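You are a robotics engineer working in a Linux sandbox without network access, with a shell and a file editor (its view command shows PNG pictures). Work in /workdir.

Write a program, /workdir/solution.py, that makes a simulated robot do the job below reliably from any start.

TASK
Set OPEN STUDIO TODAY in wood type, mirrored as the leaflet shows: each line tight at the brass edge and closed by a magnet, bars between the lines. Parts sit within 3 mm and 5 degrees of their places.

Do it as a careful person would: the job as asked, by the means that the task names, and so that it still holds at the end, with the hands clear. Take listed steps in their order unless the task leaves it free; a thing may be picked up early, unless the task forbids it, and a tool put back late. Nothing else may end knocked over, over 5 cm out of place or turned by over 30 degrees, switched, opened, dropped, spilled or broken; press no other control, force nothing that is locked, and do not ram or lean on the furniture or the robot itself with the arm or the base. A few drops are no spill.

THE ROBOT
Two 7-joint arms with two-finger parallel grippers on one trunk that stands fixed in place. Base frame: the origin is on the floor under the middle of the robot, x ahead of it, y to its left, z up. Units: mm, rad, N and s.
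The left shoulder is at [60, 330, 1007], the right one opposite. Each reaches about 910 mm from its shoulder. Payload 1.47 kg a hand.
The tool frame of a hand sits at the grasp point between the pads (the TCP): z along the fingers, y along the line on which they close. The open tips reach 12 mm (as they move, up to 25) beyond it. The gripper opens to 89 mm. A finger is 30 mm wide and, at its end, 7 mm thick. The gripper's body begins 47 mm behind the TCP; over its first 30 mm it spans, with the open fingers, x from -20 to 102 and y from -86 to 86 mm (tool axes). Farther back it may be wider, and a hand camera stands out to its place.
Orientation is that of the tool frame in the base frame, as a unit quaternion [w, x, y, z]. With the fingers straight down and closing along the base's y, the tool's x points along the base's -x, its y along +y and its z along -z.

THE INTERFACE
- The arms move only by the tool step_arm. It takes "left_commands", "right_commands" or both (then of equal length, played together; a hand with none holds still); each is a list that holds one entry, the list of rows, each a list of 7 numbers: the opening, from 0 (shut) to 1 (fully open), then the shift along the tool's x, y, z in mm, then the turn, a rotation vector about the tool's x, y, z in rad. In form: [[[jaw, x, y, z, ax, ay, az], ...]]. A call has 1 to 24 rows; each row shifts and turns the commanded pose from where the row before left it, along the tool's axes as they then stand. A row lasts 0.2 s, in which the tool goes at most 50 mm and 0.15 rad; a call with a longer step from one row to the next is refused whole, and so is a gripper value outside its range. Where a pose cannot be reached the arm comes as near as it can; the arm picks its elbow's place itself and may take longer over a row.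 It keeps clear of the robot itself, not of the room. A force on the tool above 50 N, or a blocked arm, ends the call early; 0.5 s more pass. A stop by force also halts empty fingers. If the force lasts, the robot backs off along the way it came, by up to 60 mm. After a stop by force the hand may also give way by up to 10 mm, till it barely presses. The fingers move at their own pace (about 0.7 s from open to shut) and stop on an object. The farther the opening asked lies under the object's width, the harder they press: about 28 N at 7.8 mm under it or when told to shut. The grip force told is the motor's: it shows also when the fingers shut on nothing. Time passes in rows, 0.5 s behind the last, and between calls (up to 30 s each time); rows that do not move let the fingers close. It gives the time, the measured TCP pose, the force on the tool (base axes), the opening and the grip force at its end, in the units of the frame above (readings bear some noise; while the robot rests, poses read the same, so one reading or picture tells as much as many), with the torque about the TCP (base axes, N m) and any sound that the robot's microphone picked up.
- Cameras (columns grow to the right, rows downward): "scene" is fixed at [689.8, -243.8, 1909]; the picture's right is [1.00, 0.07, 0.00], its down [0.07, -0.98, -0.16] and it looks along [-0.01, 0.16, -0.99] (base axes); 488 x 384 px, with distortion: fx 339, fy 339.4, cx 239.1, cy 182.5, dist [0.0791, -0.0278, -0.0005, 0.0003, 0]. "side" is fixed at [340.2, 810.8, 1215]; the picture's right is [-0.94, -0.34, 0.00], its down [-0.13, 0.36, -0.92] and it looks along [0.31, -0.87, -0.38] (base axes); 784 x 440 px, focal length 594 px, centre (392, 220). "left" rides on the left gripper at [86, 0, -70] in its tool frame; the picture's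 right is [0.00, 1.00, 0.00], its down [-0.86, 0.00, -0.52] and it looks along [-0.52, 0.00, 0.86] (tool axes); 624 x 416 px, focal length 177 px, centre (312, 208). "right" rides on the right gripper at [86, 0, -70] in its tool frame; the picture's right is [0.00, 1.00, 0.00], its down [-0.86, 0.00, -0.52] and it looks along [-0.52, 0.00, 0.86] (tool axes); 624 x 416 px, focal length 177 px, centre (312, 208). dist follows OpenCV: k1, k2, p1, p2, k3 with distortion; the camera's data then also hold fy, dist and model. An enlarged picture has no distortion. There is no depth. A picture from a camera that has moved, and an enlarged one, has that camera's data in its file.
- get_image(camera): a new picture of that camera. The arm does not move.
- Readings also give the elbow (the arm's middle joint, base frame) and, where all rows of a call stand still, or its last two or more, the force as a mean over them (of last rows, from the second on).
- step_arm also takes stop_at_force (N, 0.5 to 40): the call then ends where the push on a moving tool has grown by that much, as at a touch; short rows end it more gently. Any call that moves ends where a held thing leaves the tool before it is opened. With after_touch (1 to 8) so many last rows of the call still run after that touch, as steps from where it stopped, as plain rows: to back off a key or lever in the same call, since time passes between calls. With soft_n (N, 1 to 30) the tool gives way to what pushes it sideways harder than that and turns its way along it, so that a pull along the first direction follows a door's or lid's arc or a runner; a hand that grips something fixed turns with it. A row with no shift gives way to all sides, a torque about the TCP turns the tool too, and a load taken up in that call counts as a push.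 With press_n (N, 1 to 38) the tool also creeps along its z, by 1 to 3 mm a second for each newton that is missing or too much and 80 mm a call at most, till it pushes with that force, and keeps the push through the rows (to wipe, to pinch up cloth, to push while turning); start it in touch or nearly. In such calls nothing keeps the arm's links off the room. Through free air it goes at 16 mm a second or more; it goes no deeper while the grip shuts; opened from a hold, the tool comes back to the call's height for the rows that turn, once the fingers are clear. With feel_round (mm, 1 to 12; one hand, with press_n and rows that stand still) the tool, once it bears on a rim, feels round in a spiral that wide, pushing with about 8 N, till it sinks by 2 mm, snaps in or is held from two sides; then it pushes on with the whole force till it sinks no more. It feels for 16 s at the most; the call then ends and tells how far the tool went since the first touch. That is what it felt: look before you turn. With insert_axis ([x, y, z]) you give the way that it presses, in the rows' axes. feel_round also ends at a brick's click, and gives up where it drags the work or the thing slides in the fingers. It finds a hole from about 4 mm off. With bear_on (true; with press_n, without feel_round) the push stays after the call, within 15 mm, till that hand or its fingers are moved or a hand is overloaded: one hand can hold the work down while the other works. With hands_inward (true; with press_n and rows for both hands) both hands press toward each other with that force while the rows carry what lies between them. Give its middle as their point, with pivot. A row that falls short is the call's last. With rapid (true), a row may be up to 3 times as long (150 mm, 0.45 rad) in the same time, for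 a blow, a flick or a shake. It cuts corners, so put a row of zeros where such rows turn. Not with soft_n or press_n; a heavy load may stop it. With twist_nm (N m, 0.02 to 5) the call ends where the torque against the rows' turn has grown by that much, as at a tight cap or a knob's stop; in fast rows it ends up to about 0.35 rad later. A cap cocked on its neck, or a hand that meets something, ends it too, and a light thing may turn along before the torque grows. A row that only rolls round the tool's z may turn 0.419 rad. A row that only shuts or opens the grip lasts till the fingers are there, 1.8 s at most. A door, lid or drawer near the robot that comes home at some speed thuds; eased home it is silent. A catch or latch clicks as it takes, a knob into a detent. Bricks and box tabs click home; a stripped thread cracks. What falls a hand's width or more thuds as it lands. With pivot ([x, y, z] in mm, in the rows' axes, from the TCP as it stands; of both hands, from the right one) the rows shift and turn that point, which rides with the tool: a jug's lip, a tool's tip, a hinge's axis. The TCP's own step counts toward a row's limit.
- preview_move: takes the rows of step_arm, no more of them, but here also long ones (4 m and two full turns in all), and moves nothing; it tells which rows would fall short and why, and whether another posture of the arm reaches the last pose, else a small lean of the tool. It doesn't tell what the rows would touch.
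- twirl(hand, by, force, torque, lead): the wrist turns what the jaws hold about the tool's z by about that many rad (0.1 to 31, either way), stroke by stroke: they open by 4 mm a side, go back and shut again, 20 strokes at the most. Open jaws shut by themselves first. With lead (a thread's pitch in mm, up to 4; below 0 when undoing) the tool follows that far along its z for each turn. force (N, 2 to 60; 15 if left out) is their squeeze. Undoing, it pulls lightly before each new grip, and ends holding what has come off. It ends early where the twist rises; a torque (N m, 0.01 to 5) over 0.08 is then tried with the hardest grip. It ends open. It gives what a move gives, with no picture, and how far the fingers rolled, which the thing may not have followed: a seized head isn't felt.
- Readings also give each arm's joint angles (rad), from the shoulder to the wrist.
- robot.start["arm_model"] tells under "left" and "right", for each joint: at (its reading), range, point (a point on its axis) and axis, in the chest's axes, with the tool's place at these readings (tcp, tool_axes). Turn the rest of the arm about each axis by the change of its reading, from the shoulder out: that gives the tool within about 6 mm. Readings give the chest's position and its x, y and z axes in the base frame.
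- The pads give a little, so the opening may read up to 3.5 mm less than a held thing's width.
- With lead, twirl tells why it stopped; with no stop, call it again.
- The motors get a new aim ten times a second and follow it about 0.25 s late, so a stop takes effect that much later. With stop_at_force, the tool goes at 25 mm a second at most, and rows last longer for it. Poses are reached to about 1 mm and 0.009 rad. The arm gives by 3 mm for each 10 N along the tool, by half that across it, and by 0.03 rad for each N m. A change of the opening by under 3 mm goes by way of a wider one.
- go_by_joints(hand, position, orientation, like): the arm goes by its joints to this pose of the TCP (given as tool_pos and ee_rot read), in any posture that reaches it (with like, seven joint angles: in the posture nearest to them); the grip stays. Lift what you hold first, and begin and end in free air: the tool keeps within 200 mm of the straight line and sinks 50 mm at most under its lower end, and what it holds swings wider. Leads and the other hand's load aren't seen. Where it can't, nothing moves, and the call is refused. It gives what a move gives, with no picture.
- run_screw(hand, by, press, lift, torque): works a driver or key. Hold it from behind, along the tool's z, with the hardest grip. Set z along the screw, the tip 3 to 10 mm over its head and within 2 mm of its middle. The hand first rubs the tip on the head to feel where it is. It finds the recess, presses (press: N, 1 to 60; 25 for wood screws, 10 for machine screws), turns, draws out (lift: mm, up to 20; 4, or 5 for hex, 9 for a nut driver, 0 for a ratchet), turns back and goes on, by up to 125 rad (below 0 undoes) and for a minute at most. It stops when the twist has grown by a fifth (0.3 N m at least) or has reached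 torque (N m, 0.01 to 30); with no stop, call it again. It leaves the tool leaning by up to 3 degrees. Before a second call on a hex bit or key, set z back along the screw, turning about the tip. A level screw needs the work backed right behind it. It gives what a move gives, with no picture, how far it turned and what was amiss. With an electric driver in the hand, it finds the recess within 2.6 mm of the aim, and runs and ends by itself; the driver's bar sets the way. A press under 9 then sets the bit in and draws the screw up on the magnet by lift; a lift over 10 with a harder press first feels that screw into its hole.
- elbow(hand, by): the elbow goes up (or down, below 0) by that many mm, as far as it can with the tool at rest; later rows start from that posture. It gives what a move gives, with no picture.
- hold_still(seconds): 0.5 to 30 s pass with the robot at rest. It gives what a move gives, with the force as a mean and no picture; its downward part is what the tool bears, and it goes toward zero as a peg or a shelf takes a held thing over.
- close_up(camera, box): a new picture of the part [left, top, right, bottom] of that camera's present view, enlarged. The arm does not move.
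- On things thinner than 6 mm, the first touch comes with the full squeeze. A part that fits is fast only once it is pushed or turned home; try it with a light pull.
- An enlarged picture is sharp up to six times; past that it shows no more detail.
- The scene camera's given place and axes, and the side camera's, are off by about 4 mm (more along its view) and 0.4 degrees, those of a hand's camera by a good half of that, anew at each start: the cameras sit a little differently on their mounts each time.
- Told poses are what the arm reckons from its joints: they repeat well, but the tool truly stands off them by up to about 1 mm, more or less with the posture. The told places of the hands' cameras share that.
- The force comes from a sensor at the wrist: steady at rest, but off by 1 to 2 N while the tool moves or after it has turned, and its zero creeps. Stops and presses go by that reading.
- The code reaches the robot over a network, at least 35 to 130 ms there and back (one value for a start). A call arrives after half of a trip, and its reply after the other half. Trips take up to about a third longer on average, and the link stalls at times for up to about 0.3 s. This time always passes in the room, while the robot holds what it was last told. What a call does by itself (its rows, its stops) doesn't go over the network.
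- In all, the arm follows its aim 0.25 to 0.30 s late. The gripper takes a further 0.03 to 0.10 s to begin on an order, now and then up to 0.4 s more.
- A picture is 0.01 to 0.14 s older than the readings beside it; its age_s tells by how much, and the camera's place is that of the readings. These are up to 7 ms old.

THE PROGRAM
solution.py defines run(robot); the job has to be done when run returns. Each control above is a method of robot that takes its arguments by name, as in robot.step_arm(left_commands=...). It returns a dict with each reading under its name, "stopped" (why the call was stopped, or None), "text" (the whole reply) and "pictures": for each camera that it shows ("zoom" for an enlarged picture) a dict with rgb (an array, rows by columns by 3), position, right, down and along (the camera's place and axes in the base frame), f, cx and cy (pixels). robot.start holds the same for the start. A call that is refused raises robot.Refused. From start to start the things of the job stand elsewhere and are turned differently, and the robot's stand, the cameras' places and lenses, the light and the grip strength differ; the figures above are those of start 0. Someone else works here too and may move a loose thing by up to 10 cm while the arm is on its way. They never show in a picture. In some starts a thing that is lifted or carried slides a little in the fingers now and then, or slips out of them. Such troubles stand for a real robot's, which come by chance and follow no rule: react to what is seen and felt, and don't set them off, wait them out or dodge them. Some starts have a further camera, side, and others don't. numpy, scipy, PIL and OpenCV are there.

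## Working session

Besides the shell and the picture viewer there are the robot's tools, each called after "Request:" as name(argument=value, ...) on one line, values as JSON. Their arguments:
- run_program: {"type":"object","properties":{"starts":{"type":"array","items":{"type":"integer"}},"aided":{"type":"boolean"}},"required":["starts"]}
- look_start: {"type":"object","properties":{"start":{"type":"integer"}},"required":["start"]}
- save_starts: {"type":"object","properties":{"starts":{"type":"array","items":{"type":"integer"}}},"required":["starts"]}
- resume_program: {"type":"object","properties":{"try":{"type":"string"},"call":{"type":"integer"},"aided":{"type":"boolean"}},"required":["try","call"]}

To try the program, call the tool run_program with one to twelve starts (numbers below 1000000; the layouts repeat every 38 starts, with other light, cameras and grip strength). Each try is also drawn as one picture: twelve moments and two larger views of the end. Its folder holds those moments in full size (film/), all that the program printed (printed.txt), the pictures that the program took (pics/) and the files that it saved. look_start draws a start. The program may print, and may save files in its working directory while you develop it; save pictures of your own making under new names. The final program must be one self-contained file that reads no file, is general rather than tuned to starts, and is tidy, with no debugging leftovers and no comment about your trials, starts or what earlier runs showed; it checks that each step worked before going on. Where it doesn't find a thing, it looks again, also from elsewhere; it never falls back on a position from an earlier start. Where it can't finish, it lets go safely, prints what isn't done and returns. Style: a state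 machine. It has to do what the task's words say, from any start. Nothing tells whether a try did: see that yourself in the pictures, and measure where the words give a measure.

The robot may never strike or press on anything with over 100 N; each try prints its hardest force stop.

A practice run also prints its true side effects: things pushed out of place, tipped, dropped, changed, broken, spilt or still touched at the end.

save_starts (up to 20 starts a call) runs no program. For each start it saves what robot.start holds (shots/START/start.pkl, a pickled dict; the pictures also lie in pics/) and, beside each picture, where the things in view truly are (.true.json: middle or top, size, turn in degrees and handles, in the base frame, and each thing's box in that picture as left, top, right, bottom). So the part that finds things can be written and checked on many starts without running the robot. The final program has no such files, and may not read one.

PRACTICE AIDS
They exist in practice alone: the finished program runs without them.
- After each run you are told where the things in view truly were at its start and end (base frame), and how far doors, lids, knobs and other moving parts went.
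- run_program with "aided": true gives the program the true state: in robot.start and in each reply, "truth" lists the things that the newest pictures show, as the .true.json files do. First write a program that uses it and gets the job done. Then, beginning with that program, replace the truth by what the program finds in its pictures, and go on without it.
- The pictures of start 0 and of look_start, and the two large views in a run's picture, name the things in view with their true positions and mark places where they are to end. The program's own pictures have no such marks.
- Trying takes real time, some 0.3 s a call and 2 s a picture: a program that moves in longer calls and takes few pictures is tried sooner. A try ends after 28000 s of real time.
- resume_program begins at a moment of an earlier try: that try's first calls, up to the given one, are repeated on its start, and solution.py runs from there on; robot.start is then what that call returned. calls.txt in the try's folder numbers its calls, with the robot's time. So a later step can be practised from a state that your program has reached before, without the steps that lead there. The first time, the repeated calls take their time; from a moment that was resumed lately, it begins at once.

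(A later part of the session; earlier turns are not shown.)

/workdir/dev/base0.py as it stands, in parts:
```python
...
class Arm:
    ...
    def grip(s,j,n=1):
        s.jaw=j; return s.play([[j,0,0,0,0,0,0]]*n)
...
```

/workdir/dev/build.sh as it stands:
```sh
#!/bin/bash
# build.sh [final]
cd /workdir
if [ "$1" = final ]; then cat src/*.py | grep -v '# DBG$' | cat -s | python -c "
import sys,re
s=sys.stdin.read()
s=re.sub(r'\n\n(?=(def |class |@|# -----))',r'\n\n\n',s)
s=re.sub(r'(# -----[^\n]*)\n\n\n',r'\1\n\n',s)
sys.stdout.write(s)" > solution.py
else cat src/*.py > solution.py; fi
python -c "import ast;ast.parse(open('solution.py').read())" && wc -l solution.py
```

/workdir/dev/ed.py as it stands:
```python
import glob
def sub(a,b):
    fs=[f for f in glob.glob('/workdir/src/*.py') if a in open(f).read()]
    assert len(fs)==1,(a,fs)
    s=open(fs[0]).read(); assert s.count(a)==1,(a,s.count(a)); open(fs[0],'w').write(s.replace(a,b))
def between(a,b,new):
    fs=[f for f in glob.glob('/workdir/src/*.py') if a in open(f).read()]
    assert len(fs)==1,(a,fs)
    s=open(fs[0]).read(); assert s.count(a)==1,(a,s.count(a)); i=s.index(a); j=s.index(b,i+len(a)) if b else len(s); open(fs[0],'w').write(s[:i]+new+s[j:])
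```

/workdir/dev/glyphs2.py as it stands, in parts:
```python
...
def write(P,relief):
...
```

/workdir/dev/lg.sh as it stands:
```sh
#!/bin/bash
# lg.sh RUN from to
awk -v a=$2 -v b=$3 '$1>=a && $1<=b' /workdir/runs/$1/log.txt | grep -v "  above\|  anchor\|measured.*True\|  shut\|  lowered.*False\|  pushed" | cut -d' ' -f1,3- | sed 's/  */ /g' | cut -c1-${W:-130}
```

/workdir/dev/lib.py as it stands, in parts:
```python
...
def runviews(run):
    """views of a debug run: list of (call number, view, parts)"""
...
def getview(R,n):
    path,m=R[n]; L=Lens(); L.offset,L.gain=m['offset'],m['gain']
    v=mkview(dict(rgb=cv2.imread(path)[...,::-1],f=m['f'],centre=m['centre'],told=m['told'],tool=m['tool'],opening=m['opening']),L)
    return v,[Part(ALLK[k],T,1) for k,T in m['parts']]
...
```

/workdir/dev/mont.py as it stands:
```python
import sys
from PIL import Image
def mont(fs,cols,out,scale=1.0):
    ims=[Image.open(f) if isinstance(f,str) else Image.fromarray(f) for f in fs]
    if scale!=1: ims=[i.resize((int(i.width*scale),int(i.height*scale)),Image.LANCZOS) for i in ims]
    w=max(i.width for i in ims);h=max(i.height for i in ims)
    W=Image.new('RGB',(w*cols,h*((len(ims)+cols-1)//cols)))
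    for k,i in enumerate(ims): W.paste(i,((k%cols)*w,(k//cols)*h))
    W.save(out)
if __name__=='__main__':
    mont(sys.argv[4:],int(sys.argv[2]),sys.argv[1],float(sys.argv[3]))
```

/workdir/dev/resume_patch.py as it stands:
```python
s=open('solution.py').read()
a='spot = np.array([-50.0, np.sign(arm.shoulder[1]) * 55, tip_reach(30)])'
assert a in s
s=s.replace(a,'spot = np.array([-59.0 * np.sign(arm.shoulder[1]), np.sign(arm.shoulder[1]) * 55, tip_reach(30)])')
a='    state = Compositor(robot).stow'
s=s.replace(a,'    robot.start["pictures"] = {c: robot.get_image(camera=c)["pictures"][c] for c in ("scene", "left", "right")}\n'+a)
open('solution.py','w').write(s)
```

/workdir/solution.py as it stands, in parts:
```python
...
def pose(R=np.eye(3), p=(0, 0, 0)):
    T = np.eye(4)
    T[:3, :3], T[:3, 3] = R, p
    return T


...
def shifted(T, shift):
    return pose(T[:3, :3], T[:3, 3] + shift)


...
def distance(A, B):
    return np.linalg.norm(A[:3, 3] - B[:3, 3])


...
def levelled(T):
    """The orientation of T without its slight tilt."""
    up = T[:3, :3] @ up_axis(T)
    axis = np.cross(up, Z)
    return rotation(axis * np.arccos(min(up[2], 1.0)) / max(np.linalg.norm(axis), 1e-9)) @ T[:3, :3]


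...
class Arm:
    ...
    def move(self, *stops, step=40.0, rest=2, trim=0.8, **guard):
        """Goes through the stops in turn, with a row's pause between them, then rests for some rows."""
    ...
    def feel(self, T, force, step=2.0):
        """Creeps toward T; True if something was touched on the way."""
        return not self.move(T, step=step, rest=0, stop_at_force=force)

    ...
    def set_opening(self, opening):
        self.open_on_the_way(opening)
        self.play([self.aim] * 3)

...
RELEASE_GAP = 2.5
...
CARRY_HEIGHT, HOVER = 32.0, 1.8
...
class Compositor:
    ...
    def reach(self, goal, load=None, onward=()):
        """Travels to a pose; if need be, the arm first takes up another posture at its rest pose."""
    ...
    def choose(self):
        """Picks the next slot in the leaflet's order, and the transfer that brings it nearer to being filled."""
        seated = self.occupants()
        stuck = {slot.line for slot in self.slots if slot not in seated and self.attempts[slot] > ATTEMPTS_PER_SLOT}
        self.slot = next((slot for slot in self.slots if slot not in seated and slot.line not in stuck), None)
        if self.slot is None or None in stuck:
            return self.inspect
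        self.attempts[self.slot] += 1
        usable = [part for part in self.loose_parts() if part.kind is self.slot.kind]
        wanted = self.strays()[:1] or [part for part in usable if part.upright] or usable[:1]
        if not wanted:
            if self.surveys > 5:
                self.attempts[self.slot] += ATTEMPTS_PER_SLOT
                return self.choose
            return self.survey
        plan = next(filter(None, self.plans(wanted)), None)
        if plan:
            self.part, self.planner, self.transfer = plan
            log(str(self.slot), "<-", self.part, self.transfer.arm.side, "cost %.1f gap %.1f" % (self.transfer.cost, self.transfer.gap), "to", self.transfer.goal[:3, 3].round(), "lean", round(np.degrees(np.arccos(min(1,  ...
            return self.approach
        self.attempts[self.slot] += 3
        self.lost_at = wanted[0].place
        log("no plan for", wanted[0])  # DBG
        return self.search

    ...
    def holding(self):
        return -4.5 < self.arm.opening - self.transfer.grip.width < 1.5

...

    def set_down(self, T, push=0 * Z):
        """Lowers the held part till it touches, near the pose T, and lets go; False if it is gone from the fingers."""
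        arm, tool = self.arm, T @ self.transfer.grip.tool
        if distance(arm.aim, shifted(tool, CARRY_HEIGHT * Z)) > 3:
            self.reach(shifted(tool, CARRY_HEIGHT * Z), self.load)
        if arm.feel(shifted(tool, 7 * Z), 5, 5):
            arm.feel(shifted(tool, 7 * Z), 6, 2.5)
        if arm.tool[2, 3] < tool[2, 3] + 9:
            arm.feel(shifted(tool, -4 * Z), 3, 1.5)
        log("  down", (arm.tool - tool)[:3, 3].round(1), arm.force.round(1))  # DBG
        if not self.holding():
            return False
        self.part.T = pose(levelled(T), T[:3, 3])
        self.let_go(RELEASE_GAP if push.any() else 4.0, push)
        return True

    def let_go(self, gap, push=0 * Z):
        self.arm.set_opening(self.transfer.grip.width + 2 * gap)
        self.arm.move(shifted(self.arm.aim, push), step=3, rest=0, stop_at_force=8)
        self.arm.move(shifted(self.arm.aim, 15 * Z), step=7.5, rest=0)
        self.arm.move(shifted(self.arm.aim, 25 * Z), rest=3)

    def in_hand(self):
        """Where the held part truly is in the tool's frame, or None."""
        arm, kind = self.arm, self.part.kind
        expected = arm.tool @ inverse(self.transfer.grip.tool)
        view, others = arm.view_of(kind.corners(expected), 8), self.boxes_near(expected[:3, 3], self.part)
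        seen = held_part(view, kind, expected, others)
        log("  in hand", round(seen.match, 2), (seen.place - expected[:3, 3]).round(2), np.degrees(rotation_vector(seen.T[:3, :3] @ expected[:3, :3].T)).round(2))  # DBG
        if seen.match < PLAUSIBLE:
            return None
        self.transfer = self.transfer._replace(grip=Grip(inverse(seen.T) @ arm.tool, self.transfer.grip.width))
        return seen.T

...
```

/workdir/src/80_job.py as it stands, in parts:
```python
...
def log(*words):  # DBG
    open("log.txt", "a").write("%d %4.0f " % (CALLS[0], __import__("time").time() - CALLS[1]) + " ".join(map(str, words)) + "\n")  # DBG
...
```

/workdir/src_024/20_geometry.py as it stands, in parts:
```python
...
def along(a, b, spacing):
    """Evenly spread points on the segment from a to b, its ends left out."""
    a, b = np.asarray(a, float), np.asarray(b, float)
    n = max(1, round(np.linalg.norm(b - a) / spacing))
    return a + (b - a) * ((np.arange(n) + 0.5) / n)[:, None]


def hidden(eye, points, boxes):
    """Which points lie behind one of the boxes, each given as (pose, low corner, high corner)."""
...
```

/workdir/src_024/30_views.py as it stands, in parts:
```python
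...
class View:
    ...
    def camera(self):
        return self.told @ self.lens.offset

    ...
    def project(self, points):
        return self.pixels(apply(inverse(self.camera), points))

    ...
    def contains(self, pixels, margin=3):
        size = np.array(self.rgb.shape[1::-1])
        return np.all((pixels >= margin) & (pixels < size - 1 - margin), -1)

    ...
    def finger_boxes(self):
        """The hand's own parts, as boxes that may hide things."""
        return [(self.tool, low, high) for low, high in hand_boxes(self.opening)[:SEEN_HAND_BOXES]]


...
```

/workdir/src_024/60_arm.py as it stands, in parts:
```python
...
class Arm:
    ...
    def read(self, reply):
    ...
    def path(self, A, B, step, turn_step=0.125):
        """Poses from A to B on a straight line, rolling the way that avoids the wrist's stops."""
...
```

View /workdir/runs/026_start66/film.png

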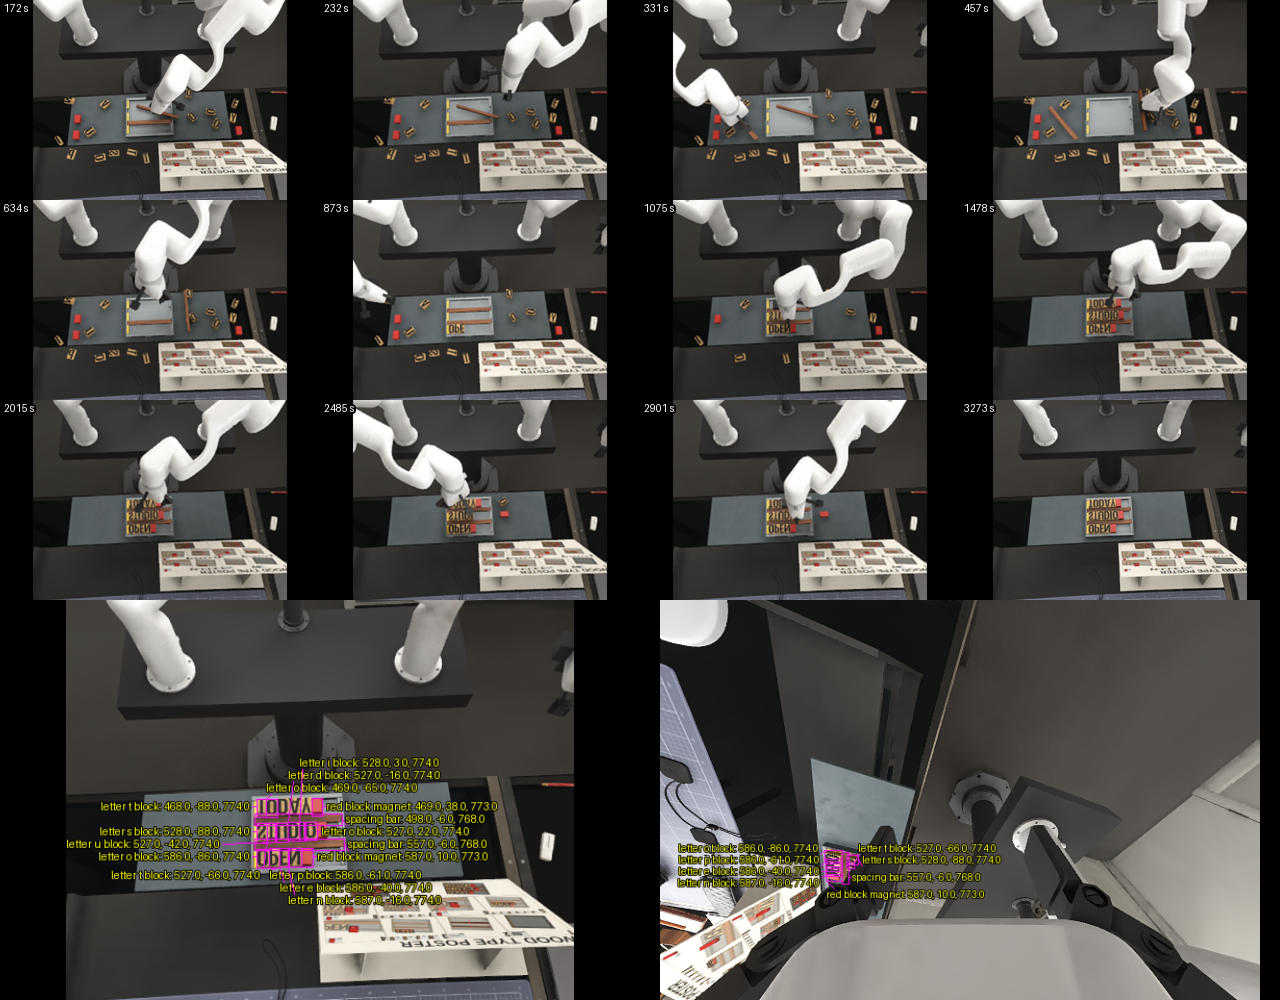

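```bash
cd /workdir; grep "lens\|touch" runs/024_start66/log.txt | cut -c1-150; W=150 dev/lg.sh 026_start66 254 900 | grep -v "preview\|swung\|hover 0.9\|hover 1.0\|in hand 0.9\|in hand 1.0" | cut -c1-140 | head -150
```

```text
22   45 lens right [-0.9  1.1 -0.2] [-2.2 -0.9  2.9] [ 2.1 -0.8 -0.9] [ 0.9 -0.3 -3.9] 0.86 [1.03 0.99 0.98]
25   52 touch True 1.38 [0.2 0.  0.6] 29.5
39   77 lens left [-3.7  0.9  1. ] [ 1.4 -1.5 -2.4] [ 1.  -0.6  1. ] [ 0.8 -0.7 -2.4] 0.9 [1.04 0.99 0.97]
42   83 touch True -0.59 [ 0.  -0.1  0.7] 29.5
254 434 hover 0.83 [ 0.6 0.1 -0. ] 0.0 z 2.0
263 445 in hand 0.76 [ 0.78 -0.25 -1.47] [ 0.16 -0.01 0. ]
271 456 a bar <- bar at (-20, 145) left cost 1.0 gap 7.0 to [-20. 150. 7.] lean 0 skew 0 w 12.0 [-0.9 0. -0.4]
277 465 hover 0.67 [-0.5 0.2 -0. ] 0.0 z 5.0
285 480 down [ 0.7 0.4 -0.8] [-0.1 0. 0.5]
297 499 nothing brown [ 26. 173. 6.] 1 
298 501 found D at (16, 198) 0.82 z 7.9 yaw 116 [ 0.04 -0. 1. ] 1 
299 503 found O at (-7, 279) 0.95 z 7.5 yaw 169 [-0. 0. 1.] 1 
302 506 nothing brown [ 36. 173. 6.] 1 
312 521 nothing brown [ 36. 173. 6.] 4 [np.float64(0.1), np.float64(0.26), np.float64(0.1), np.float64(0.22)]
315 526 found D at (16, 199) 0.91 z 7.3 yaw 116 [ 0.12 -0.01 0.99] 1 
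318 530 nothing wood [ -6. 174. 6.] 1 
337 554 halt: None [-2.9 18. 10.4] 5.9 [-3.063, 0.41, 3.012, 3.063, -0.967, -0.223, 0.714] 509 0
343 570 nothing wood [ -6. 174. 6.] 4 [np.float64(0.17), np.float64(0.1), np.float64(0.13), np.float64(0.08), np.float64(0.1), np.float64(0.
350 582 found bar at (-19, 170) 0.75 z 7.7 yaw -91 [0.4 0.01 0.92] 1 
351 584 found D at (-7, 278) 0.73 z 7.5 yaw 169 [-0. 0. 1.] 1 
352 587 found A at (-65, -200) 0.95 z 7.5 yaw -134 [ 0. -0. 1.] 1 
353 590 found T at (183, -19) 1.0 z -0.5 yaw 102 [-0. -0. 1.] 1 
357 595 nothing brown [ 27. 172. 6.] 1 
358 597 found magnet at (81, 391) 0.98 z -0.1 yaw 85 [-0.12 -0.03 0.99] 1 
359 599 found D at (16, 199) 0.77 z 7.8 yaw 116 [0.05 0. 1. ] 1 
360 601 found Y at (23, 377) 0.9 z -0.5 yaw 71 [-0. -0. 1.] 1 
361 604 found E at (-46, 399) 0.98 z -0.5 yaw -119 [-0. -0. 1.] 1 
362 607 found O at (49, 297) 0.87 z 7.5 yaw 55 [-0. -0. 1.] 1 
366 614 found D at (16, 199) 0.95 z 7.5 yaw 116 [ 0. -0. 1.] 1 
367 616 found O at (49, 298) 0.97 z 7.5 yaw 55 [-0. -0. 1.] 1 
368 619 found O at (-7, 279) 0.98 z 7.5 yaw 169 [-0. 0. 1.] 1 
374 629 found magnet at (72, -320) 0.98 z 7.0 yaw 90 [ 0. -0. 1.] 1 
375 630 found magnet at (-0, -320) 0.99 z 7.0 yaw 90 [ 0. -0. 1.] 1 
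376 632 found P at (150, -335) 1.0 z -0.5 yaw 74 [0. 0. 1.] 1 
377 634 found I at (89, -395) 0.97 z -0.5 yaw 126 [-0. -0. 1.] 1 
378 637 found U at (60, -263) 0.99 z 7.5 yaw 36 [0. 0. 1.] 1 
379 640 found N at (-94, -369) 0.96 z 4.1 yaw 166 [ 0.07 -0.28 0.96] 1 
387 656 nothing brown [ 28. 173. 6.] 1 
397 675 nothing brown [ 28. 173. 6.] 4 [np.float64(0.16), np.float64(0.39), np.float64(0.2), np.float64(0.19)]
402 681 nothing brown [ -4. 173. 6.] 1 
412 705 found bar at (-19, 172) 0.69 z 5.0 yaw 71 [-1. -0. 0.] 4 [np.float64(0.35), np.float64(0.69), np.float64(0.4), np.float64(0.38)]
412 705 survey: ['A', 'D', 'E', 'I', 'N', 'O', 'O', 'P', 'T', 'U', 'Y', 'bar', 'bar', 'magnet', 'magnet', 'magnet']
412 705 a bar <- bar at (-19, 172) left cost 1.6 gap 7.0 to [-80. 230. 7.] lean 20 skew 0 w 12.0 [-0.9 0. -0.4]
415 711 hover 0.85 [-0.7 -0.3 -0. ] 0.0 z 5.0
423 735 down [ 0.3 0. -1.2] [ 0.5 -0.2 0.3]
431 750 found bar at (-71, 233) 0.81 z 2.0 yaw -150 [ 0. -0. 1.] 1 
432 752 nothing wood [-71. 237. 6.] 1 
435 758 found bar at (-71, 233) 0.93 z 1.0 yaw -150 [0.05 0.01 1. ] 1 
438 761 a bar <- bar at (-71, 233) left cost 0.0 gap 7.0 to [-29. 0. 6.] lean 3 skew 0 w 18.0 [0. 0. 1.]
441 766 hover 0.85 [0.3 0.2 1. ] 3.1 z 2.0
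451 794 in hand 0.74 [-0.29 -0.88 -2.13] [-0.15 0.04 0.17]
459 815 the O of OPEN <- O at (49, 298) left cost 0.1 gap 7.0 to [ 58. -75. 12.] lean 0 skew 0 w 40.0 [0. 0. 1.]
473 848 in hand 0.78 [-0.33 -2.87 -0.3 ] [-0.53 -0.41 -0.12]
483 870 the P of OPEN <- P at (150, -335) right cost 0.0 gap 7.0 to [ 58. -50. 12.] lean 0 skew 0 w 40.0 [0. 0. 1.]
498 902 in hand 0.77 [ 0.77 -1.41 -0.63] [-0.49 -0.05 0.35]
508 927 the E of OPEN <- E at (-46, 399) left cost 0.0 gap 7.0 to [ 58. -28. 12.] lean 0 skew 0 w 40.0 [0. 0. 1.]
523 957 in hand 0.67 [-0.55 0.1 -2.69] [-0.37 -0.25 0.14]
533 979 the N of OPEN <- N at (-94, -369) right cost 0.0 gap 7.0 to [58. -5. 12.] lean 17 skew 0 w 40.0 [0. 0. 1.]
547 in hand 0.81 [ 0.45 -1.63 -0.82] [ 0.09 -0.39 -0.17]
557 the magnet of OPEN <- magnet at (72, -320) right cost 0.0 gap 7.0 to [58. 21. 11.] lean 0 skew 0 w 36.0 [0. 0. 1.]
570 in hand 0.68 [-0.16 1.88 1.89] [ 0.55 -0.02 0.39]
586 found T at (156, -79) 1.0 z -0.5 yaw -15 [-0. 0. 1.] 1 
587 found S at (155, -156) 1.0 z -0.5 yaw 2 [-0. 0. 1.] 1 
588 found T at (182, -19) 1.0 z -0.5 yaw 102 [0. 0. 1.] 1 
589 found D at (15, 199) 0.99 z 7.5 yaw 116 [-0. 0. 1.] 1 
590 found O at (-7, 279) 0.93 z 7.5 yaw -11 [-0. 0. 1.] 1 
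591 found O at (171, -214) 0.99 z -0.5 yaw 9 [-0. 0. 1.] 1 
592 found D at (-103, 192) 0.99 z 7.5 yaw 87 [-0. -0. 1.] 1 
593 found U at (59, -263) 1.0 z 7.5 yaw 36 [-0. -0. 1.] 1 
594 found A at (-67, -201) 0.99 z 7.5 yaw -134 [-0. 0. 1.] 1 
600 found magnet at (81, 393) 0.96 z -1.0 yaw 86 [0. 0. 1.] 1 
601 found Y at (23, 378) 0.92 z -0.5 yaw 71 [0. 0. 1.] 1 
602 nothing wood [29. 76. 6.] 1 
611 found magnet at (-0, -321) 0.97 z 7.0 yaw 90 [-0. -0. 1.] 1 
612 found I at (89, -395) 1.0 z -0.5 yaw 126 [ 0. -0. 1.] 1 
615 survey: ['A', 'D', 'D', 'E', 'I', 'N', 'O', 'O', 'O', 'P', 'S', 'T', 'T', 'U', 'Y', 'bar', 'bar', 'magnet', 'magnet', 'magnet']
615 the S of STUDIO <- S at (155, -156) right cost 2.8 gap 7.0 to [ 0. -77. 12.] lean 20 skew 0 w 40.0 [0. 0. 1.]
636 the T of STUDIO <- T at (156, -79) right cost 0.0 gap 7.0 to [ 0. -56. 12.] lean 0 skew 0 w 40.0 [0. 0. 1.]
647 in hand 0.8 [ 0.64 1.94 -1.46] [ 0.58 -0.16 0.06]
658 the U of STUDIO <- U at (59, -263) right cost 0.0 gap 7.0 to [ 0. -32. 12.] lean 0 skew 0 w 40.0 [0. 0. 1.]
670 in hand 0.77 [ 0.37 0.49 -0.1 ] [0.74 0.05 0.06]
681 the D of STUDIO <- D at (15, 199) left cost 0.0 gap 7.0 to [ 0. -6. 12.] lean 0 skew 0 w 40.0 [0. 0. 1.]
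696 in hand 0.72 [-0.45 -2.87 -0.91] [-1.29 -0.11 0.17]
706 the I of STUDIO <- I at (89, -395) right cost 0.0 gap 7.0 to [ 0. 14. 12.] lean 0 skew 0 w 40.0 [0. 0. 1.]
720 in hand 0.67 [ 0.79 -2.21 -1.37] [-0.08 0.11 0.04]
730 the O of STUDIO <- O at (171, -214) right cost 0.0 gap 7.0 to [ 0. 32. 12.] lean 0 skew 0 w 40.0 [0. 0. 1.]
742 in hand 0.79 [ 0.55 0.75 -1.08] [ 0.98 0.1 -0.06]
753 the magnet of STUDIO <- magnet at (-0, -321) right cost 0.0 gap 7.0 to [ 0. 58. 11.] lean 0 skew 0 w 36.0 [0. 0. 1.]
765 in hand 0.83 [ 0.32 -0.96 -1.06] [-0.54 -0.1 -0.27]
775 the T of TODAY <- T at (182, -19) right cost 1.0 gap 7.0 to [-58. -78. 12.] lean 5 skew 0 w 40.0 [0. 0. 1.]
785 hover 0.0 [0. 0. 0.] 0.0 z -0.5
785 None [0.272, 1.114, 0.318, 0.764, -0.206, 1.269, 1.836]
795 found T at (183, -97) 1.0 z -0.5 yaw 102 [-0. 0. 1.] 1 
795 the T of TODAY <- T at (183, -97) right cost 0.0 gap 7.0 to [-58. -78. 12.] lean 0 skew 0 w 40.0 [0. 0. 1.]
808 in hand 0.77 [ 1.02 -1.56 -0.88] [-0.79 0.29 -0.19]
818 the O of TODAY <- O at (-7, 279) left cost 0.1 gap 7.0 to [-58. -53. 12.] lean 0 skew 0 w 40.0 [0. 0. 1.]
832 in hand 0.75 [-0.62 0.62 0.56] [1.01 0.14 0.13]
844 the D of TODAY <- D at (-103, 192) left cost 0.0 gap 7.0 to [-58. -29. 12.] lean 0 skew 0 w 40.0 [0. 0. 1.]
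857 in hand 0.73 [-0.22 -2.23 -0.61] [-0.9 0.21 0.06]
867 the A of TODAY <- A at (-67, -201) right cost 0.0 gap 7.0 to [-58. -1. 12.] lean 0 skew 0 w 40.0 [0. 0. 1.]
881 in hand 0.79 [ 0.65 -2.33 -1.22] [-0.69 -0.11 -0.15]
891 the Y of TODAY <- Y at (23, 378) left cost 0.0 gap 7.0 to [-58. 25. 12.] lean 0 skew 0 w 40.0 [0. 0. 1.]
```

```bash
cd /workdir; awk '($1>=206 && $1<=217)||($1>=282 && $1<=289)||($1>=420 && $1<=427)' runs/026_start66/steps.txt | sed 's/\[[-0-9., ]*,[-0-9., ]*\]//' | cut -c1-200; grep -n "def balance_white" -A16 src/*.py | cut -c1-150; ls runs/026_start66/film
```

```text
206 left [510.   31.1 829.4]  [0.1 0.7 0.3] 25.6 | left joints allow a turn about the tool's z of: [4.712, -1.92]
207 left [510.1  31.6 803.7]  [ 0.1 -0.2 -0.3] 25.6 | left joints allow a turn about the tool's z of: [4.712, -1.92]
208 left [510.   31.7 803.6]  [-0.  -0.2 -0.3] 11.9 | left joints allow a turn about the tool's z of: [4.712, -1.92]
209 left [509.9  31.2 819.2]  [ 0.2 -0.5 -0.3] 11.9 | left joints allow a turn about the tool's z of: [4.712, -1.92]
211 left [506.4 155.8 825.4]  [-0.2  0.2 -0.2] 11.9 | left joints allow a turn about the tool's z of: [2.618, -3.665]
212 left [506.2 156.5 800. ]  [-0.1 -0.1 -0.4] 11.9 | left joints allow a turn about the tool's z of: [2.618, -3.665]
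213 left [506.1 156.7 797. ]  [0.2 0.2 0.8] 11.9 | left joints allow a turn about the tool's z of: [2.618, -3.665] / stopped in row 5 (left hand): the force on the tool changed by as much as was asked
214 left [506.1 156.7 797. ]  [0.7 0.3 0. ] 17.3 | left joints allow a turn about the tool's z of: [2.618, -3.665]
215 left [506.4 178.2 797. ]  [-0.3 -0.2 -0.2] 17.3 | left joints allow a turn about the tool's z of: [2.443, -3.665]
216 left [506.5 178.5 812.2]  [-0.5 -0.3  0.3] 17.3 | left joints allow a turn about the tool's z of: [2.618, -3.665]
217 left [506.8 178.4 836.7]  [-0.4 -0.4  0.1] 17.3 | left joints allow a turn about the tool's z of: [2.618, -3.665]
283 left [506.5 155.8 824.9]  [-0.6  0.4 -0.9] 11.9 | left joints allow a turn about the tool's z of: [4.014, -3.142]
284 left [506.7 156.  799.4]  [ 0.1 -0.   0. ] 11.9 | left joints allow a turn about the tool's z of: [4.014, -3.316]
285 left [506.9 156.4 791.8]  [-0.1  0.   0.5] 11.9 | left joints allow a turn about the tool's z of: [4.014, -3.316] / stopped in row 8 (left hand): the force on the tool changed by as much as was as
286 left [506.8 156.2 792.3]  [-0.4 -1.   2.5] 17.6 | left joints allow a turn about the tool's z of: [4.014, -3.316]
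287 left [505.8 178.6 791.4]  [ 0.2 -0.2 -0.2] 17.3 | left joints allow a turn about the tool's z of: [4.014, -3.316]
288 left [505.8 178.2 807.1]  [-0.1 -0.1 -0.1] 17.3 | left joints allow a turn about the tool's z of: [4.014, -3.316]
289 left [506.3 178.4 832.1]  [-0.3 -0.1 -0.3] 17.3 | left joints allow a turn about the tool's z of: [4.014, -3.142]
421 left [457.  231.  827.5]  [-0.3 -0.3 -0.2] 11.9 | left joints allow a turn about the tool's z of: [3.142, -3.84]
422 left [456.9 230.7 803.4]  [-0.  -0.3 -0.5] 11.9 | left joints allow a turn about the tool's z of: [2.967, -3.84]
423 left [457.6 230.9 795.1]  [ 0.5 -0.2  0.3] 11.9 | left joints allow a turn about the tool's z of: [2.967, -3.84] / stopped in row 8 (left hand): the force on the tool changed by as much as was ask
424 left [456.6 230.7 795.3]  [-0.  -0.1  0.1] 17.3 | left joints allow a turn about the tool's z of: [2.967, -3.84]
425 left [476.2 242.2 795.3]  [ 0.1 -0.1  0.4] 17.3 | left joints allow a turn about the tool's z of: [2.967, -3.84]
426 left [475.6 242.1 810.3]  [ 0.2 -0.   0.2] 17.3 | left joints allow a turn about the tool's z of: [2.967, -3.84]
427 left [475.8 242.1 834.9]  [-0.2 -0.4 -0.1] 17.3 | left joints allow a turn about the tool's z of: [2.967, -3.84]
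src/40_press.py:155:def balance_white(views, T):
src/40_press.py-156-    """Sets the lens's gain so that the chase's floor shows grey."""
src/40_press.py-157-    floor = apply(T, along((-60, 0, 0), (60, 0, 0), 10)[:, None] + along((0, -70, 0), (0, 70, 0), 10)).reshape(-1, 3)
src/40_press.py-158-    samples = []
src/40_press.py-159-    for view in views:
src/40_press.py-160-        u = view.project(floor)
src/40_press.py-161-        u = u[view.contains(u) & ~hidden(view.camera[:3, 3], floor, view.finger_boxes())].astype(int)
src/40_press.py-162-        samples.append(view.rgb[u[:, 1], u[:, 0]])
src/40_press.py-163-    shade = np.median(np.vstack(samples), 0)
src/40_press.py-164-    views[0].lens.gain = np.float32(shade.mean() / shade)
00_172s.png
01_232s.png
02_331s.png
03_457s.png
04_634s.png
05_873s.png
06_1075s.png
07_1478s.png
08_2015s.png
09_2485s.png
10_2901s.png
11_3273s.png
```

```bash
cd /workdir; W=150 dev/lg.sh 026_start66 900 1500 | grep -v "preview\|swung\|hover 0.9\|hover 1.0\|in hand 0.[6-9]\|in hand 1.0" | cut -c1-130 | head -90; python - <<'EOF'
exec(open('/workdir/dev/lib.py').read())
import glob
ims=[]
for run in ('024_start66','026_start66'):
    fs=sorted((f for f in glob.glob(f'/workdir/runs/{run}/pics/*zoom*.png')),key=lambda f:int(os.path.basename(f).split('_')[0]))
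    for f in fs[5:7]+fs[10:12]: ims.append(cv2.resize(cv2.imread(f)[...,::-1],None,fx=.55,fy=.55,interpolation=cv2.INTER_AREA))
mont(ims,4,'/workdir/pics/a.png')
EOF
```

```text
917 the magnet of TODAY <- magnet at (81, 393) left cost 4.6 gap 7.0 to [ 0. 160. 7.] lean 20 skew 0 w 24.0 [0. 0. 1.]
928 down [0.6 0.1 0.1] [0. 0. 0.3]
931 the magnet of TODAY <- magnet at (0, 160) left cost 0.0 gap 7.0 to [-58. 49. 11.] lean 0 skew 0 w 36.0 [0. 0. 1.]
972 nothing wood [-25. 22. 6.] 1 
973 nothing wood [-23. -53. 6.] 1 
984 nothing red [-2. 59. 6.] 1 
985 nothing wood [-25. 32. 6.] 1 
988 found magnet at (-0, 54) 0.92 z 11.0 yaw 90 [0. 0. 1.] 1 
991 found O at (-1, 28) 0.93 z 12.2 yaw 90 [-0.12 -0.01 0.99] 1 
1001 found O at (-0, 28) 0.7 z 11.5 yaw 90 [-0. -0. 1.] 4 [np.float64(0.7), np.float64(0.06), np.float64(0.12), np.float64(0.12), 
1004 the D of STUDIO <- magnet at (-0, 54) left cost 4.0 gap 2.5 to [ 0. 160. 7.] lean 0 skew 0 w 36.0 [0. 0. 1.]
1015 down [-0. 0.2 -0.4] [-0.2 -0.1 0.1]
1024 measured U 0.73 [0.18 1.09 1.31] 5.4 False
1029 found magnet at (-0, 159) 0.94 z 7.0 yaw -0 [ 0. -0. 1.] 1 
1031 nothing wood [-41. -46. 6.] 1 
1037 nothing wood [-42. -51. 6.] 1 
1050 nothing wood [-42. -51. 6.] 4 [np.float64(0.22), np.float64(0.11), np.float64(0.11), np.float64(0.31), np.float64(0.09), np.f
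1050 the U of STUDIO <- U at (0, -35) right cost 1.2 gap 2.5 to [ 0. -160. 8.] lean 5 skew 0 w 27.0 [0. 0. 1.]
1053 hover 0.8 [-0.1 -0.9 -1.3] 5.4 z 11.5
1053 found U at (0, -36) 0.79 z 11.5 yaw -90 [-0. 0. 1.] 1 
1056 None [-0.438, 0.953, 1.243, 1.836, -1.005, 1.154, 1.169]
1067 found D at (-0, -10) 0.84 z 11.5 yaw -90 [-0. -0. 1.] 1 
1068 found O at (0, 27) 1.0 z 13.2 yaw 90 [-0.05 -0.03 1. ] 1 
1069 found O at (0, 27) 0.99 z 13.3 yaw 90 [-0.05 -0.03 1. ] 1 
1070 found D at (-0, -10) 0.83 z 11.5 yaw -90 [-0. -0. 1.] 1 
1073 found D at (-0, -10) 0.98 z 12.0 yaw -90 [-0.05 0. 1. ] 1 
1083 found D at (-0, -10) 0.83 z 11.5 yaw -90 [ 0. -0. 1.] 4 [np.float64(0.83), np.float64(0.14), np.float64(0.19), np.float64(0.1
1086 found O at (1, 27) 0.99 z 14.1 yaw 89 [-0.13 -0.06 0.99] 1 
1096 found O at (-0, 28) 0.73 z 11.5 yaw -90 [0. 0. 1.] 4 [np.float64(0.73), np.float64(0.73), np.float64(0.73), np.float64(0.73),
1099 nothing wood [ 3. -39. 6.] 1 
1109 nothing wood [ 3. -39. 6.] 4 [np.float64(0.23), np.float64(0.23), np.float64(0.2), np.float64(0.08), np.float64(0.27), 0.0, 0
1115 nothing wood [ 5. -38. 6.] 1 
1125 nothing wood [ 5. -38. 6.] 4 [np.float64(0.24), np.float64(0.17), np.float64(0.33), np.float64(0.32), np.float64(0.24), np.fl
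1125 the I of STUDIO <- O at (-0, 28) left cost 5.0 gap 2.5 to [ 60. 160. 8.] lean 0 skew 0 w 40.0 [0. 0. 1.]
1146 down [ 0.5 -0.3 0.6] [-0.2 -0.2 0.5]
1160 nothing wood [-42. -45. 6.] 1 
1163 nothing wood [-59. -58. 6.] 1 
1176 nothing wood [-59. -58. 6.] 4 [np.float64(0.3), np.float64(0.27), np.float64(0.18), 0.0, np.float64(0.25), np.float64(0.29), 
1187 found U at (-0, -36) 0.98 z 11.5 yaw -90 [ 0. -0. 1.] 1 
1188 found D at (0, -10) 0.83 z 11.5 yaw -90 [-0. -0. 1.] 1 
1189 found D at (0, -10) 0.83 z 11.5 yaw -90 [-0. -0. 1.] 1 
1190 found D at (0, -10) 0.82 z 11.5 yaw -90 [0. 0. 1.] 1 
1191 found D at (0, -10) 0.83 z 11.5 yaw -90 [0. 0. 1.] 1 
1194 found D at (0, -10) 0.99 z 11.5 yaw -90 [ 0. -0. 1.] 1 
1197 found I at (0, 9) 0.94 z 11.5 yaw 90 [0. 0. 1.] 1 
1208 found T at (-0, -60) 0.97 z 11.5 yaw -90 [0. 0. 1.] 1 
1209 found U at (0, -35) 0.97 z 12.9 yaw -90 [-0.1 0.02 0.99] 1 
1210 found U at (0, -35) 0.97 z 13.1 yaw -90 [-0.1 0.01 0.99] 1 
1210 found U at (0, -35) 0.97 z 12.9 yaw -90 [-0.1 0.02 0.99] 1 
1213 nothing wood [ 1. -15. 6.] 1 
1224 nothing wood [ 1. -15. 6.] 4 [np.float64(0.11), np.float64(0.12), np.float64(0.12), np.float64(0.12), np.float64(0.13), np.fl
1227 found D at (-0, -10) 0.86 z 12.4 yaw -90 [-0.04 -0.01 1. ] 1 
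1238 nothing wood [ 1. -14. 6.] 4 [np.float64(0.55), np.float64(0.24), np.float64(0.12), np.float64(0.15), np.float64(0.13), np.fl
1241 found I at (0, 8) 1.0 z 11.5 yaw 90 [ 0. -0. 1.] 1 
1244 the U of STUDIO <- D at (-0, -10) left cost 4.1 gap 2.5 to [-60. 160. 8.] lean 3 skew 0 w 40.0 [0. 0. 1.]
1250 hover 0.35 [ 0.3 -0.4 -0.9] 2.3 z 11.5
1250 found U at (-0, -36) 0.94 z 11.5 yaw -90 [-0. 0. 1.] 1 
1250 the D of STUDIO <- I at (0, 8) left cost 5.0 gap 2.5 to [-60. 160. 8.] lean 0 skew 0 w 40.0 [0. 0. 1.]
1254 hover 0.79 [ 0.4 0.7 -0. ] 0.3 z 11.5
1254 found I at (0, 9) 0.79 z 11.5 yaw 89 [0. 0. 1.] 1 
1262 down [0.1 0.7 0.3] [ 0.5 -0.1 0.1]
1271 measured U 0.7 [0.17 1.04 1.16] 5.0 False
1276 nothing wood [-41. -12. 6.] 1 
1279 found D at (-0, -10) 0.83 z 11.5 yaw -90 [0. 0. 1.] 1 
1288 found D at (-0, -10) 0.93 z 11.5 yaw -90 [0. 0. 1.] 4 [np.float64(0.93)]
1288 the U of STUDIO <- U at (0, -35) right cost 1.5 gap 2.5 to [ 0. -160. 8.] lean 5 skew 0 w 27.0 [0. 0. 1.]
1304 None [2.634, -1.347, -1.592, 1.806, -1.354, 1.497, -1.85]
1314 the I of STUDIO <- I at (-60, 160) left cost 0.0 gap 7.0 to [ 0. 13. 12.] lean 0 skew 0 w 40.0 [0. 0. 1.]
1339 the O of STUDIO <- O at (60, 160) left cost 0.0 gap 7.0 to [ 0. 32. 12.] lean 0 skew 0 w 40.0 [0. 0. 1.]
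1361 the magnet of STUDIO <- magnet at (-0, 159) left cost 0.0 gap 7.0 to [ 0. 58. 11.] lean 0 skew 0 w 36.0 [0. 0. 1.]
1389 measured I 0.29 [-0.37 0.36 -2.13] 2.7 False
1401 found U at (0, -36) 0.75 z 13.6 yaw -90 [-0.02 0.04 1. ] 1 
1407 measured U 0.65 [0.16 0.89 1.33] 5.0 False
1412 nothing red [-2. 57. 6.] 1 
1413 nothing wood [-42. -17. 6.] 1 
1416 found magnet at (-0, 53) 0.94 z 11.0 yaw 90 [0. 0. 1.] 1 
1419 nothing wood [-44. -32. 6.] 1 
1428 nothing wood [-44. -32. 6.] 4 [np.float64(0.43), np.float64(0.45), np.float64(0.43), np.float64(0.14), np.float64(0.09), np.f
1428 the U of STUDIO <- magnet at (-0, 53) left cost 4.0 gap 2.5 to [ 0. 160. 7.] lean 0 skew 0 w 36.0 [0. 0. 1.]
1439 down [ 0.3 0.1 -0.4] [-0.2 0.2 0.1]
1448 measured T 0.74 [-0.05 -0.51 0.49] 4.2 False
1453 found magnet at (-0, 159) 0.97 z 7.0 yaw 0 [-0. 0. 1.] 1 
1454 nothing wood [-19. -53. 6.] 1 
1455 nothing wood [-42. -46. 6.] 1 
1460 found U at (0, -35) 0.99 z 12.8 yaw -90 [-0.11 0.03 0.99] 1 
1471 found U at (-0, -35) 0.84 z 12.5 yaw -90 [-0.11 -0. 0.99] 4 [np.float64(0.84), np.float64(0.1), np.float64(0.16), np.float64(
1474 nothing wood [-48. -44. 6.] 1 
1484 nothing wood [-48. -44. 6.] 4 [np.float64(0.17), np.float64(0.3), np.float64(0.15), np.float64(0.14), np.float64(0.11), np.fl
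1487 nothing wood [-49. -44. 6.] 1 
1497 nothing wood [-49. -44. 6.] 4 [np.float64(0.42), np.float64(0.17), np.float64(0.21), np.float64(0.38), np.float64(0.14), np.f
```

View /workdir/pics/a.png

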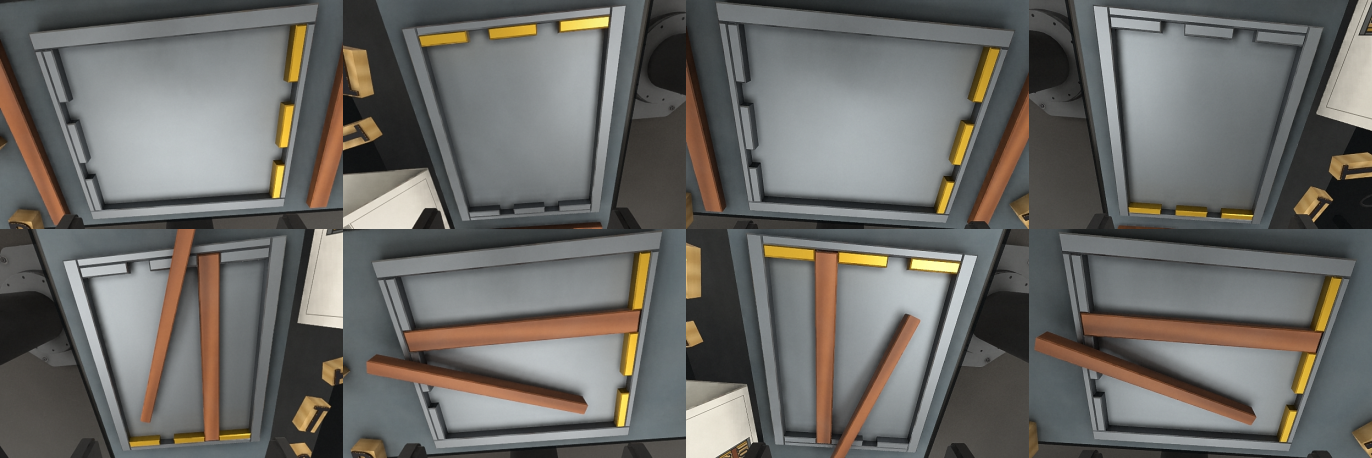

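```bash
cd /workdir; cat > /tmp/wb.py <<'EOF'
exec(open('dev/lib.py').read())
for run in ['026_start66','024_start66','024_start61','024_start62','024_start63','024_start64','024_start70','023_start50','023_start55']:
    R=runviews('/workdir/runs/'+run); ks=sorted(R)
    L=open('/workdir/runs/'+run+'/log.txt').read().split('\n')
    for l in [l for l in L if ' lens ' in l]:
        n=int(l.split()[0])-(3 if run[:3]=='026' else 0)*0
        off=ks[0]-1 if False else 0
        sel=[k for k in ks if k<=n+(116 if run[:3]=='026' else 0)][-5:]
        vs=[getview(R,k)[0] for k in sel]
        floor=(along((-60,0,0),(60,0,0),10)[:,None]+along((0,-70,0),(0,70,0),10)).reshape(-1,3); S=[]
        for v in vs:
            u=v.project(floor); u=u[v.contains(u)&~hidden(v.camera[:3,3],floor,v.finger_boxes())].astype(int); S.append(v.rgb[u[:,1],u[:,0]])
        S=np.vstack(S); sh=np.median(S,0)
        print(run,l.split()[3],(sh.mean()/sh).round(3),np.median(S.mean(1,keepdims=True)/np.maximum(S,1),0).round(3),l[-18:])
EOF
python /tmp/wb.py
```

```text
026_start66 right [0.922 1.012 1.079] [1.016 0.997 0.989] 2 [0.93 1.02 1.06]
026_start66 left [0.872 0.988 1.188] [1.011 0.998 0.996] 6 [0.89 1.02 1.11]
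024_start66 right [1.029 0.989 0.983] [1.027 0.992 0.982] 6 [1.03 0.99 0.98]
024_start66 left [1.039 0.989 0.974] [1.034 0.99  0.977] 9 [1.04 0.99 0.97]
024_start61 right [1.003 0.978 1.02 ] [1.012 0.982 1.006] 1 [1.   0.98 1.02]
024_start61 left [1.015 0.98  1.006] [1.016 0.982 1.003] 5 [1.01 0.98 1.01]
024_start62 right [0.939 0.994 1.076] [0.942 0.997 1.07 ] 6 [0.94 0.99 1.08]
024_start62 left [0.951 0.985 1.07 ] [0.954 0.987 1.066] 3 [0.95 0.99 1.07]
024_start63 right [1.076 0.984 0.948] [1.085 0.99  0.936] 8 [1.08 0.98 0.95]
024_start63 left [1.048 0.986 0.969] [1.044 0.983 0.977] 8 [1.05 0.99 0.97]
024_start64 right [1.019 0.995 0.987] [1.019 0.994 0.988] 8 [1.02 0.99 0.99]
024_start64 left [1.003 0.994 1.003] [1.006 0.991 1.003] 7 [1.   0.99 1.  ]
024_start70 right [1.046 0.995 0.962] [1.045 0.992 0.967] 9 [1.05 0.99 0.96]
024_start70 left [1.016 0.989 0.996] [1.006 0.989 1.005] 9 [1.02 0.99 1.  ]
023_start50 right [1.025 1.    0.976] [1.021 0.998 0.982] 8 [1.02 1.   0.98]
023_start50 left [1.    0.992 1.008] [0.995 0.994 1.011] 8 [1.   0.99 1.01]
023_start55 right [0.98  0.987 1.035] [0.984 0.986 1.03 ] 1 [0.98 0.99 1.04]
023_start55 left [0.989 0.973 1.04 ] [0.988 0.974 1.04 ] 1 [0.99 0.97 1.04]
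```

```bash
cd /workdir; cat > /tmp/e1.py <<'EOF'
exec(open('dev/ed.py').read())
sub('''    shade = np.median(np.vstack(samples), 0)
    views[0].lens.gain = np.float32(shade.mean() / shade)
''','''    samples = np.maximum(np.vstack(samples), 1)
    views[0].lens.gain = np.float32(np.median(samples.mean(1, keepdims=True) / samples, 0))
''')
between('    def set_down(self, T, push=0 * Z):','    def in_hand(self):','''    def set_down(self, T, push=0 * Z):
        """Lowers the held part till it touches, near the pose T, and lets go; False if it is gone from the fingers."""
        arm, tool = self.arm, T @ self.transfer.grip.tool
        if distance(arm.aim, shifted(tool, CARRY_HEIGHT * Z)) > 3:
            self.reach(shifted(tool, CARRY_HEIGHT * Z), self.load)
        if arm.feel(shifted(tool, 7 * Z), 5, 5):
            arm.feel(shifted(tool, 7 * Z), 6, 2.5)
        if arm.tool[2, 3] < tool[2, 3] + 9:
            arm.feel(shifted(tool, -4 * Z), 3, 1.5)
        log("  down", (arm.tool - tool)[:3, 3].round(1), arm.force.round(1))  # DBG
        if not self.holding():
            return False
        self.part.T = pose(levelled(T), T[:3, 3])
        if push.any():
            arm.set_opening(self.transfer.grip.width + 2 * RELEASE_GAP)
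            arm.move(tool, shifted(tool, push), step=3, rest=0, stop_at_force=8)
        self.let_go(RELEASE_GAP if push.any() else 4.0)
        return True

    def let_go(self, gap):
        self.arm.set_opening(self.transfer.grip.width + 2 * gap)
        self.arm.move(shifted(self.arm.aim, 15 * Z), step=7.5, rest=0)
        self.arm.move(shifted(self.arm.aim, 25 * Z), rest=3)

''')
EOF
python /tmp/e1.py; cat >> dev/resume_patch.py <<'EOF'
a='        if self.slot is None or None in stuck:'
assert a in s
s=s.replace(a,'        if self.slot.line is not None: return self.finish\n'+a)
open('solution.py','w').write(s)
EOF
dev/build.sh; python dev/resume_patch.py; grep -n "halt.*left the tool" runs/024_start71/log.txt | cut -c1-80
```

```text
2369 solution.py
41:112  230   halt: stopped in row 18 (right hand): the held thing left the tool
63:175  329   halt: stopped in row 11 (right hand): the held thing left the tool
```

Request:
resume_program(try="024_start66", call=116)

```text
start 66: the program ran to its end; ended at 434 s after 211 calls; force stops 0; side effects: none; picture: runs/027_start66/film.png
truly, at the start (base frame, mm): spacing bar middle [527.0, -152.0, 764.0], turned 0.0 degrees; spacing bar middle [527.0, 142.0, 764.0], turned 0.0 degrees; letter o block middle [520.0, 274.0, 770.0], turned 169.0 degrees; letter p block middle [678.0, -341.0, 762.0], turned 74.0 degrees; letter e block middle [481.0, 395.0, 762.0], turned -119.0 degrees; letter n block middle [434.0, -373.0, 768.0], turned 165.0 degrees; red block magnet middle [609.0, 388.0, 761.0], turned 87.0 degrees; letter s block middle [683.0, -161.0, 762.0], turned 2.0 degrees; letter t block middle [684.0, -84.0, 762.0], turned -15.0 degrees; letter u block middle [587.0, -268.0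, 770.0], turned 36.0 degrees; letter d block middle [540.0, 188.0, 770.0], turned 123.0 degrees; letter i block middle [616.0, -401.0, 762.0], turned -54.0 degrees; letter o block middle [576.0, 293.0, 770.0], turned -125.0 degrees; red block magnet middle [599.0, -326.0, 769.0], turned -90.0 degrees; letter t block middle [710.0, -24.0, 762.0], turned 102.0 degrees; letter o block middle [699.0, -219.0, 762.0], turned 9.0 degrees
truly, at the end (base frame, mm): spacing bar middle [557.0, -5.0, 768.0], turned 90.0 degrees; spacing bar middle [497.0, -5.0, 768.0], turned -90.0 degrees; letter o block middle [520.0, 274.0, 770.0], turned 169.0 degrees; letter p block middle [678.0, -341.0, 762.0], turned 74.0 degrees; letter e block middle [481.0, 395.0, 762.0], turned -119.0 degrees; letter n block middle [434.0, -374.0, 768.0], turned 165.0 degrees; red block magnet middle [609.0, 388.0, 761.0], turned 87.0 degrees; letter s block middle [683.0, -161.0, 762.0], turned 2.0 degrees; letter t block middle [684.0, -84.0, 762.0], turned -15.0 degrees; letter u block middle [587.0, -268.0, 770.0], turned 36.0 degrees; letter d block middle [540.0, 188.0, 770.0], turned 123.0 degrees; letter i block middle [616.0, -401.0, 762.0], turned -54.0 degrees; letter o block middle [576.0, 293.0, 770.0], turned -125.0 degrees; red block magnet middle [599.0, -326.0, 769.0], turned -90.0 degrees; letter t block middle [710.0, -24.0, 762.0], turned 102.0 degrees; letter o block middle [699.0, -219.0, 762.0], turned 9.0 degrees
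Not set: the O of OPEN, the P of OPEN, the E of OPEN, the N of OPEN, the magnet of OPEN, the S of STUDIO, the T of STUDIO, the U of STUDIO, the D of STUDIO, the I of STUDIO, the O of STUDIO, the magnet of STUDIO, the T of TODAY, the O of TODAY, the D of TODAY, the A of TODAY, the Y of TODAY, the magnet of TODAY.
```

```bash
cd /workdir; W=170 dev/lg.sh 027_start66 20 260 | grep -v "found [A-Zm]"
```

```text
25 46 lens right [-1.3 1.1 -0.4] [-2.2 0.7 1.9] [ 2. -1.1 -0.9] [ 0.5 0.2 -0.5] 0.82 [1.02 1. 0.99]
28 54 touch True 0.99 [0.1 0.2 0.3] 29.5
42 77 lens left [-3.8 0.8 1.2] [ 1.1 -1.3 -2.8] [ 0.7 -0.8 0.8] [ 0.5 -0.6 -0.3] 0.85 [1.02 1. 0.99]
45 83 touch True -0.4 [-0.2 0.1 0.5] 30.2
49 87 leaflet ((np.float64(118.0), np.float64(32.0), -12.0), (np.float64(130.0), np.float64(506.0), 3.0))
53 90 found bar at (31, 1) 0.74 z 18.5 yaw 180 [0.31 0.02 0.95] 1 
54 91 nothing brown [-21. 33. 6.] 1 
70 112 nothing brown [29. 17. 6.] 1 
86 133 nothing brown [29. 23. 6.] 1 
96 146 nothing brown [29. 23. 6.] 4 [np.float64(0.03), np.float64(0.05), np.float64(0.0), np.float64(0.02)]
102 151 found bar at (29, 1) 0.9 z 6.0 yaw 180 [-0. -0. 1.] 1 
105 154 survey: ['A', 'D', 'D', 'E', 'I', 'N', 'O', 'O', 'O', 'P', 'S', 'T', 'U', 'Y', 'bar', 'magnet', 'magnet', 'magnet']
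109 157 nothing brown [-10. 63. 6.] 1 
122 177 nothing brown [-18. 33. 6.] 1 
149 215 nothing brown [-21. 33. 6.] 1 
154 221 halt: None [ -72.8 -107.6 1.4] 65.5 [-2.421, -0.086, 3.077, 2.648, 0.293, -0.072, -0.234] 249 -100
160 228 found bar at (-16, 36) 0.93 z 15.4 yaw 84 [-1. -0.08 0.02] 4 [np.float64(0.52), np.float64(0.93), np.float64(0.58), np.float64(0.52)]
160 228 survey: ['A', 'D', 'D', 'E', 'I', 'N', 'O', 'O', 'O', 'P', 'S', 'T', 'T', 'U', 'Y', 'bar', 'bar', 'magnet', 'magnet', 'magnet']
160 229 a bar <- bar at (-16, 36) left cost 1.0 gap 7.0 to [-60. 270. 7.] lean 5 skew 0 w 12.0 [-0.9 0. -0.4]
163 233 hover 0.99 [-0.1 0.5 0. ] 0.0 z 15.4
171 244 down [ 0.5 0.1 -1.6] [-0.5 -0.3 -0.2]
180 255 found bar at (-69, 269) 0.79 z 2.0 yaw -170 [-0. 0. 1.] 1 
188 268 found bar at (-69, 266) 0.94 z 0.4 yaw -171 [ 0.09 -0.07 0.99] 1 
188 268 a bar <- bar at (-69, 266) left cost 1.0 gap 7.0 to [-29. 0. 6.] lean 7 skew 0 w 18.0 [0. 0. 1.]
191 272 hover 1.0 [0.4 3.4 1.6] 6.8 z 2.0
201 286 in hand 0.82 [-0.68 -0.89 -1.03] [ 0.15 -0.14 -0.17]
```

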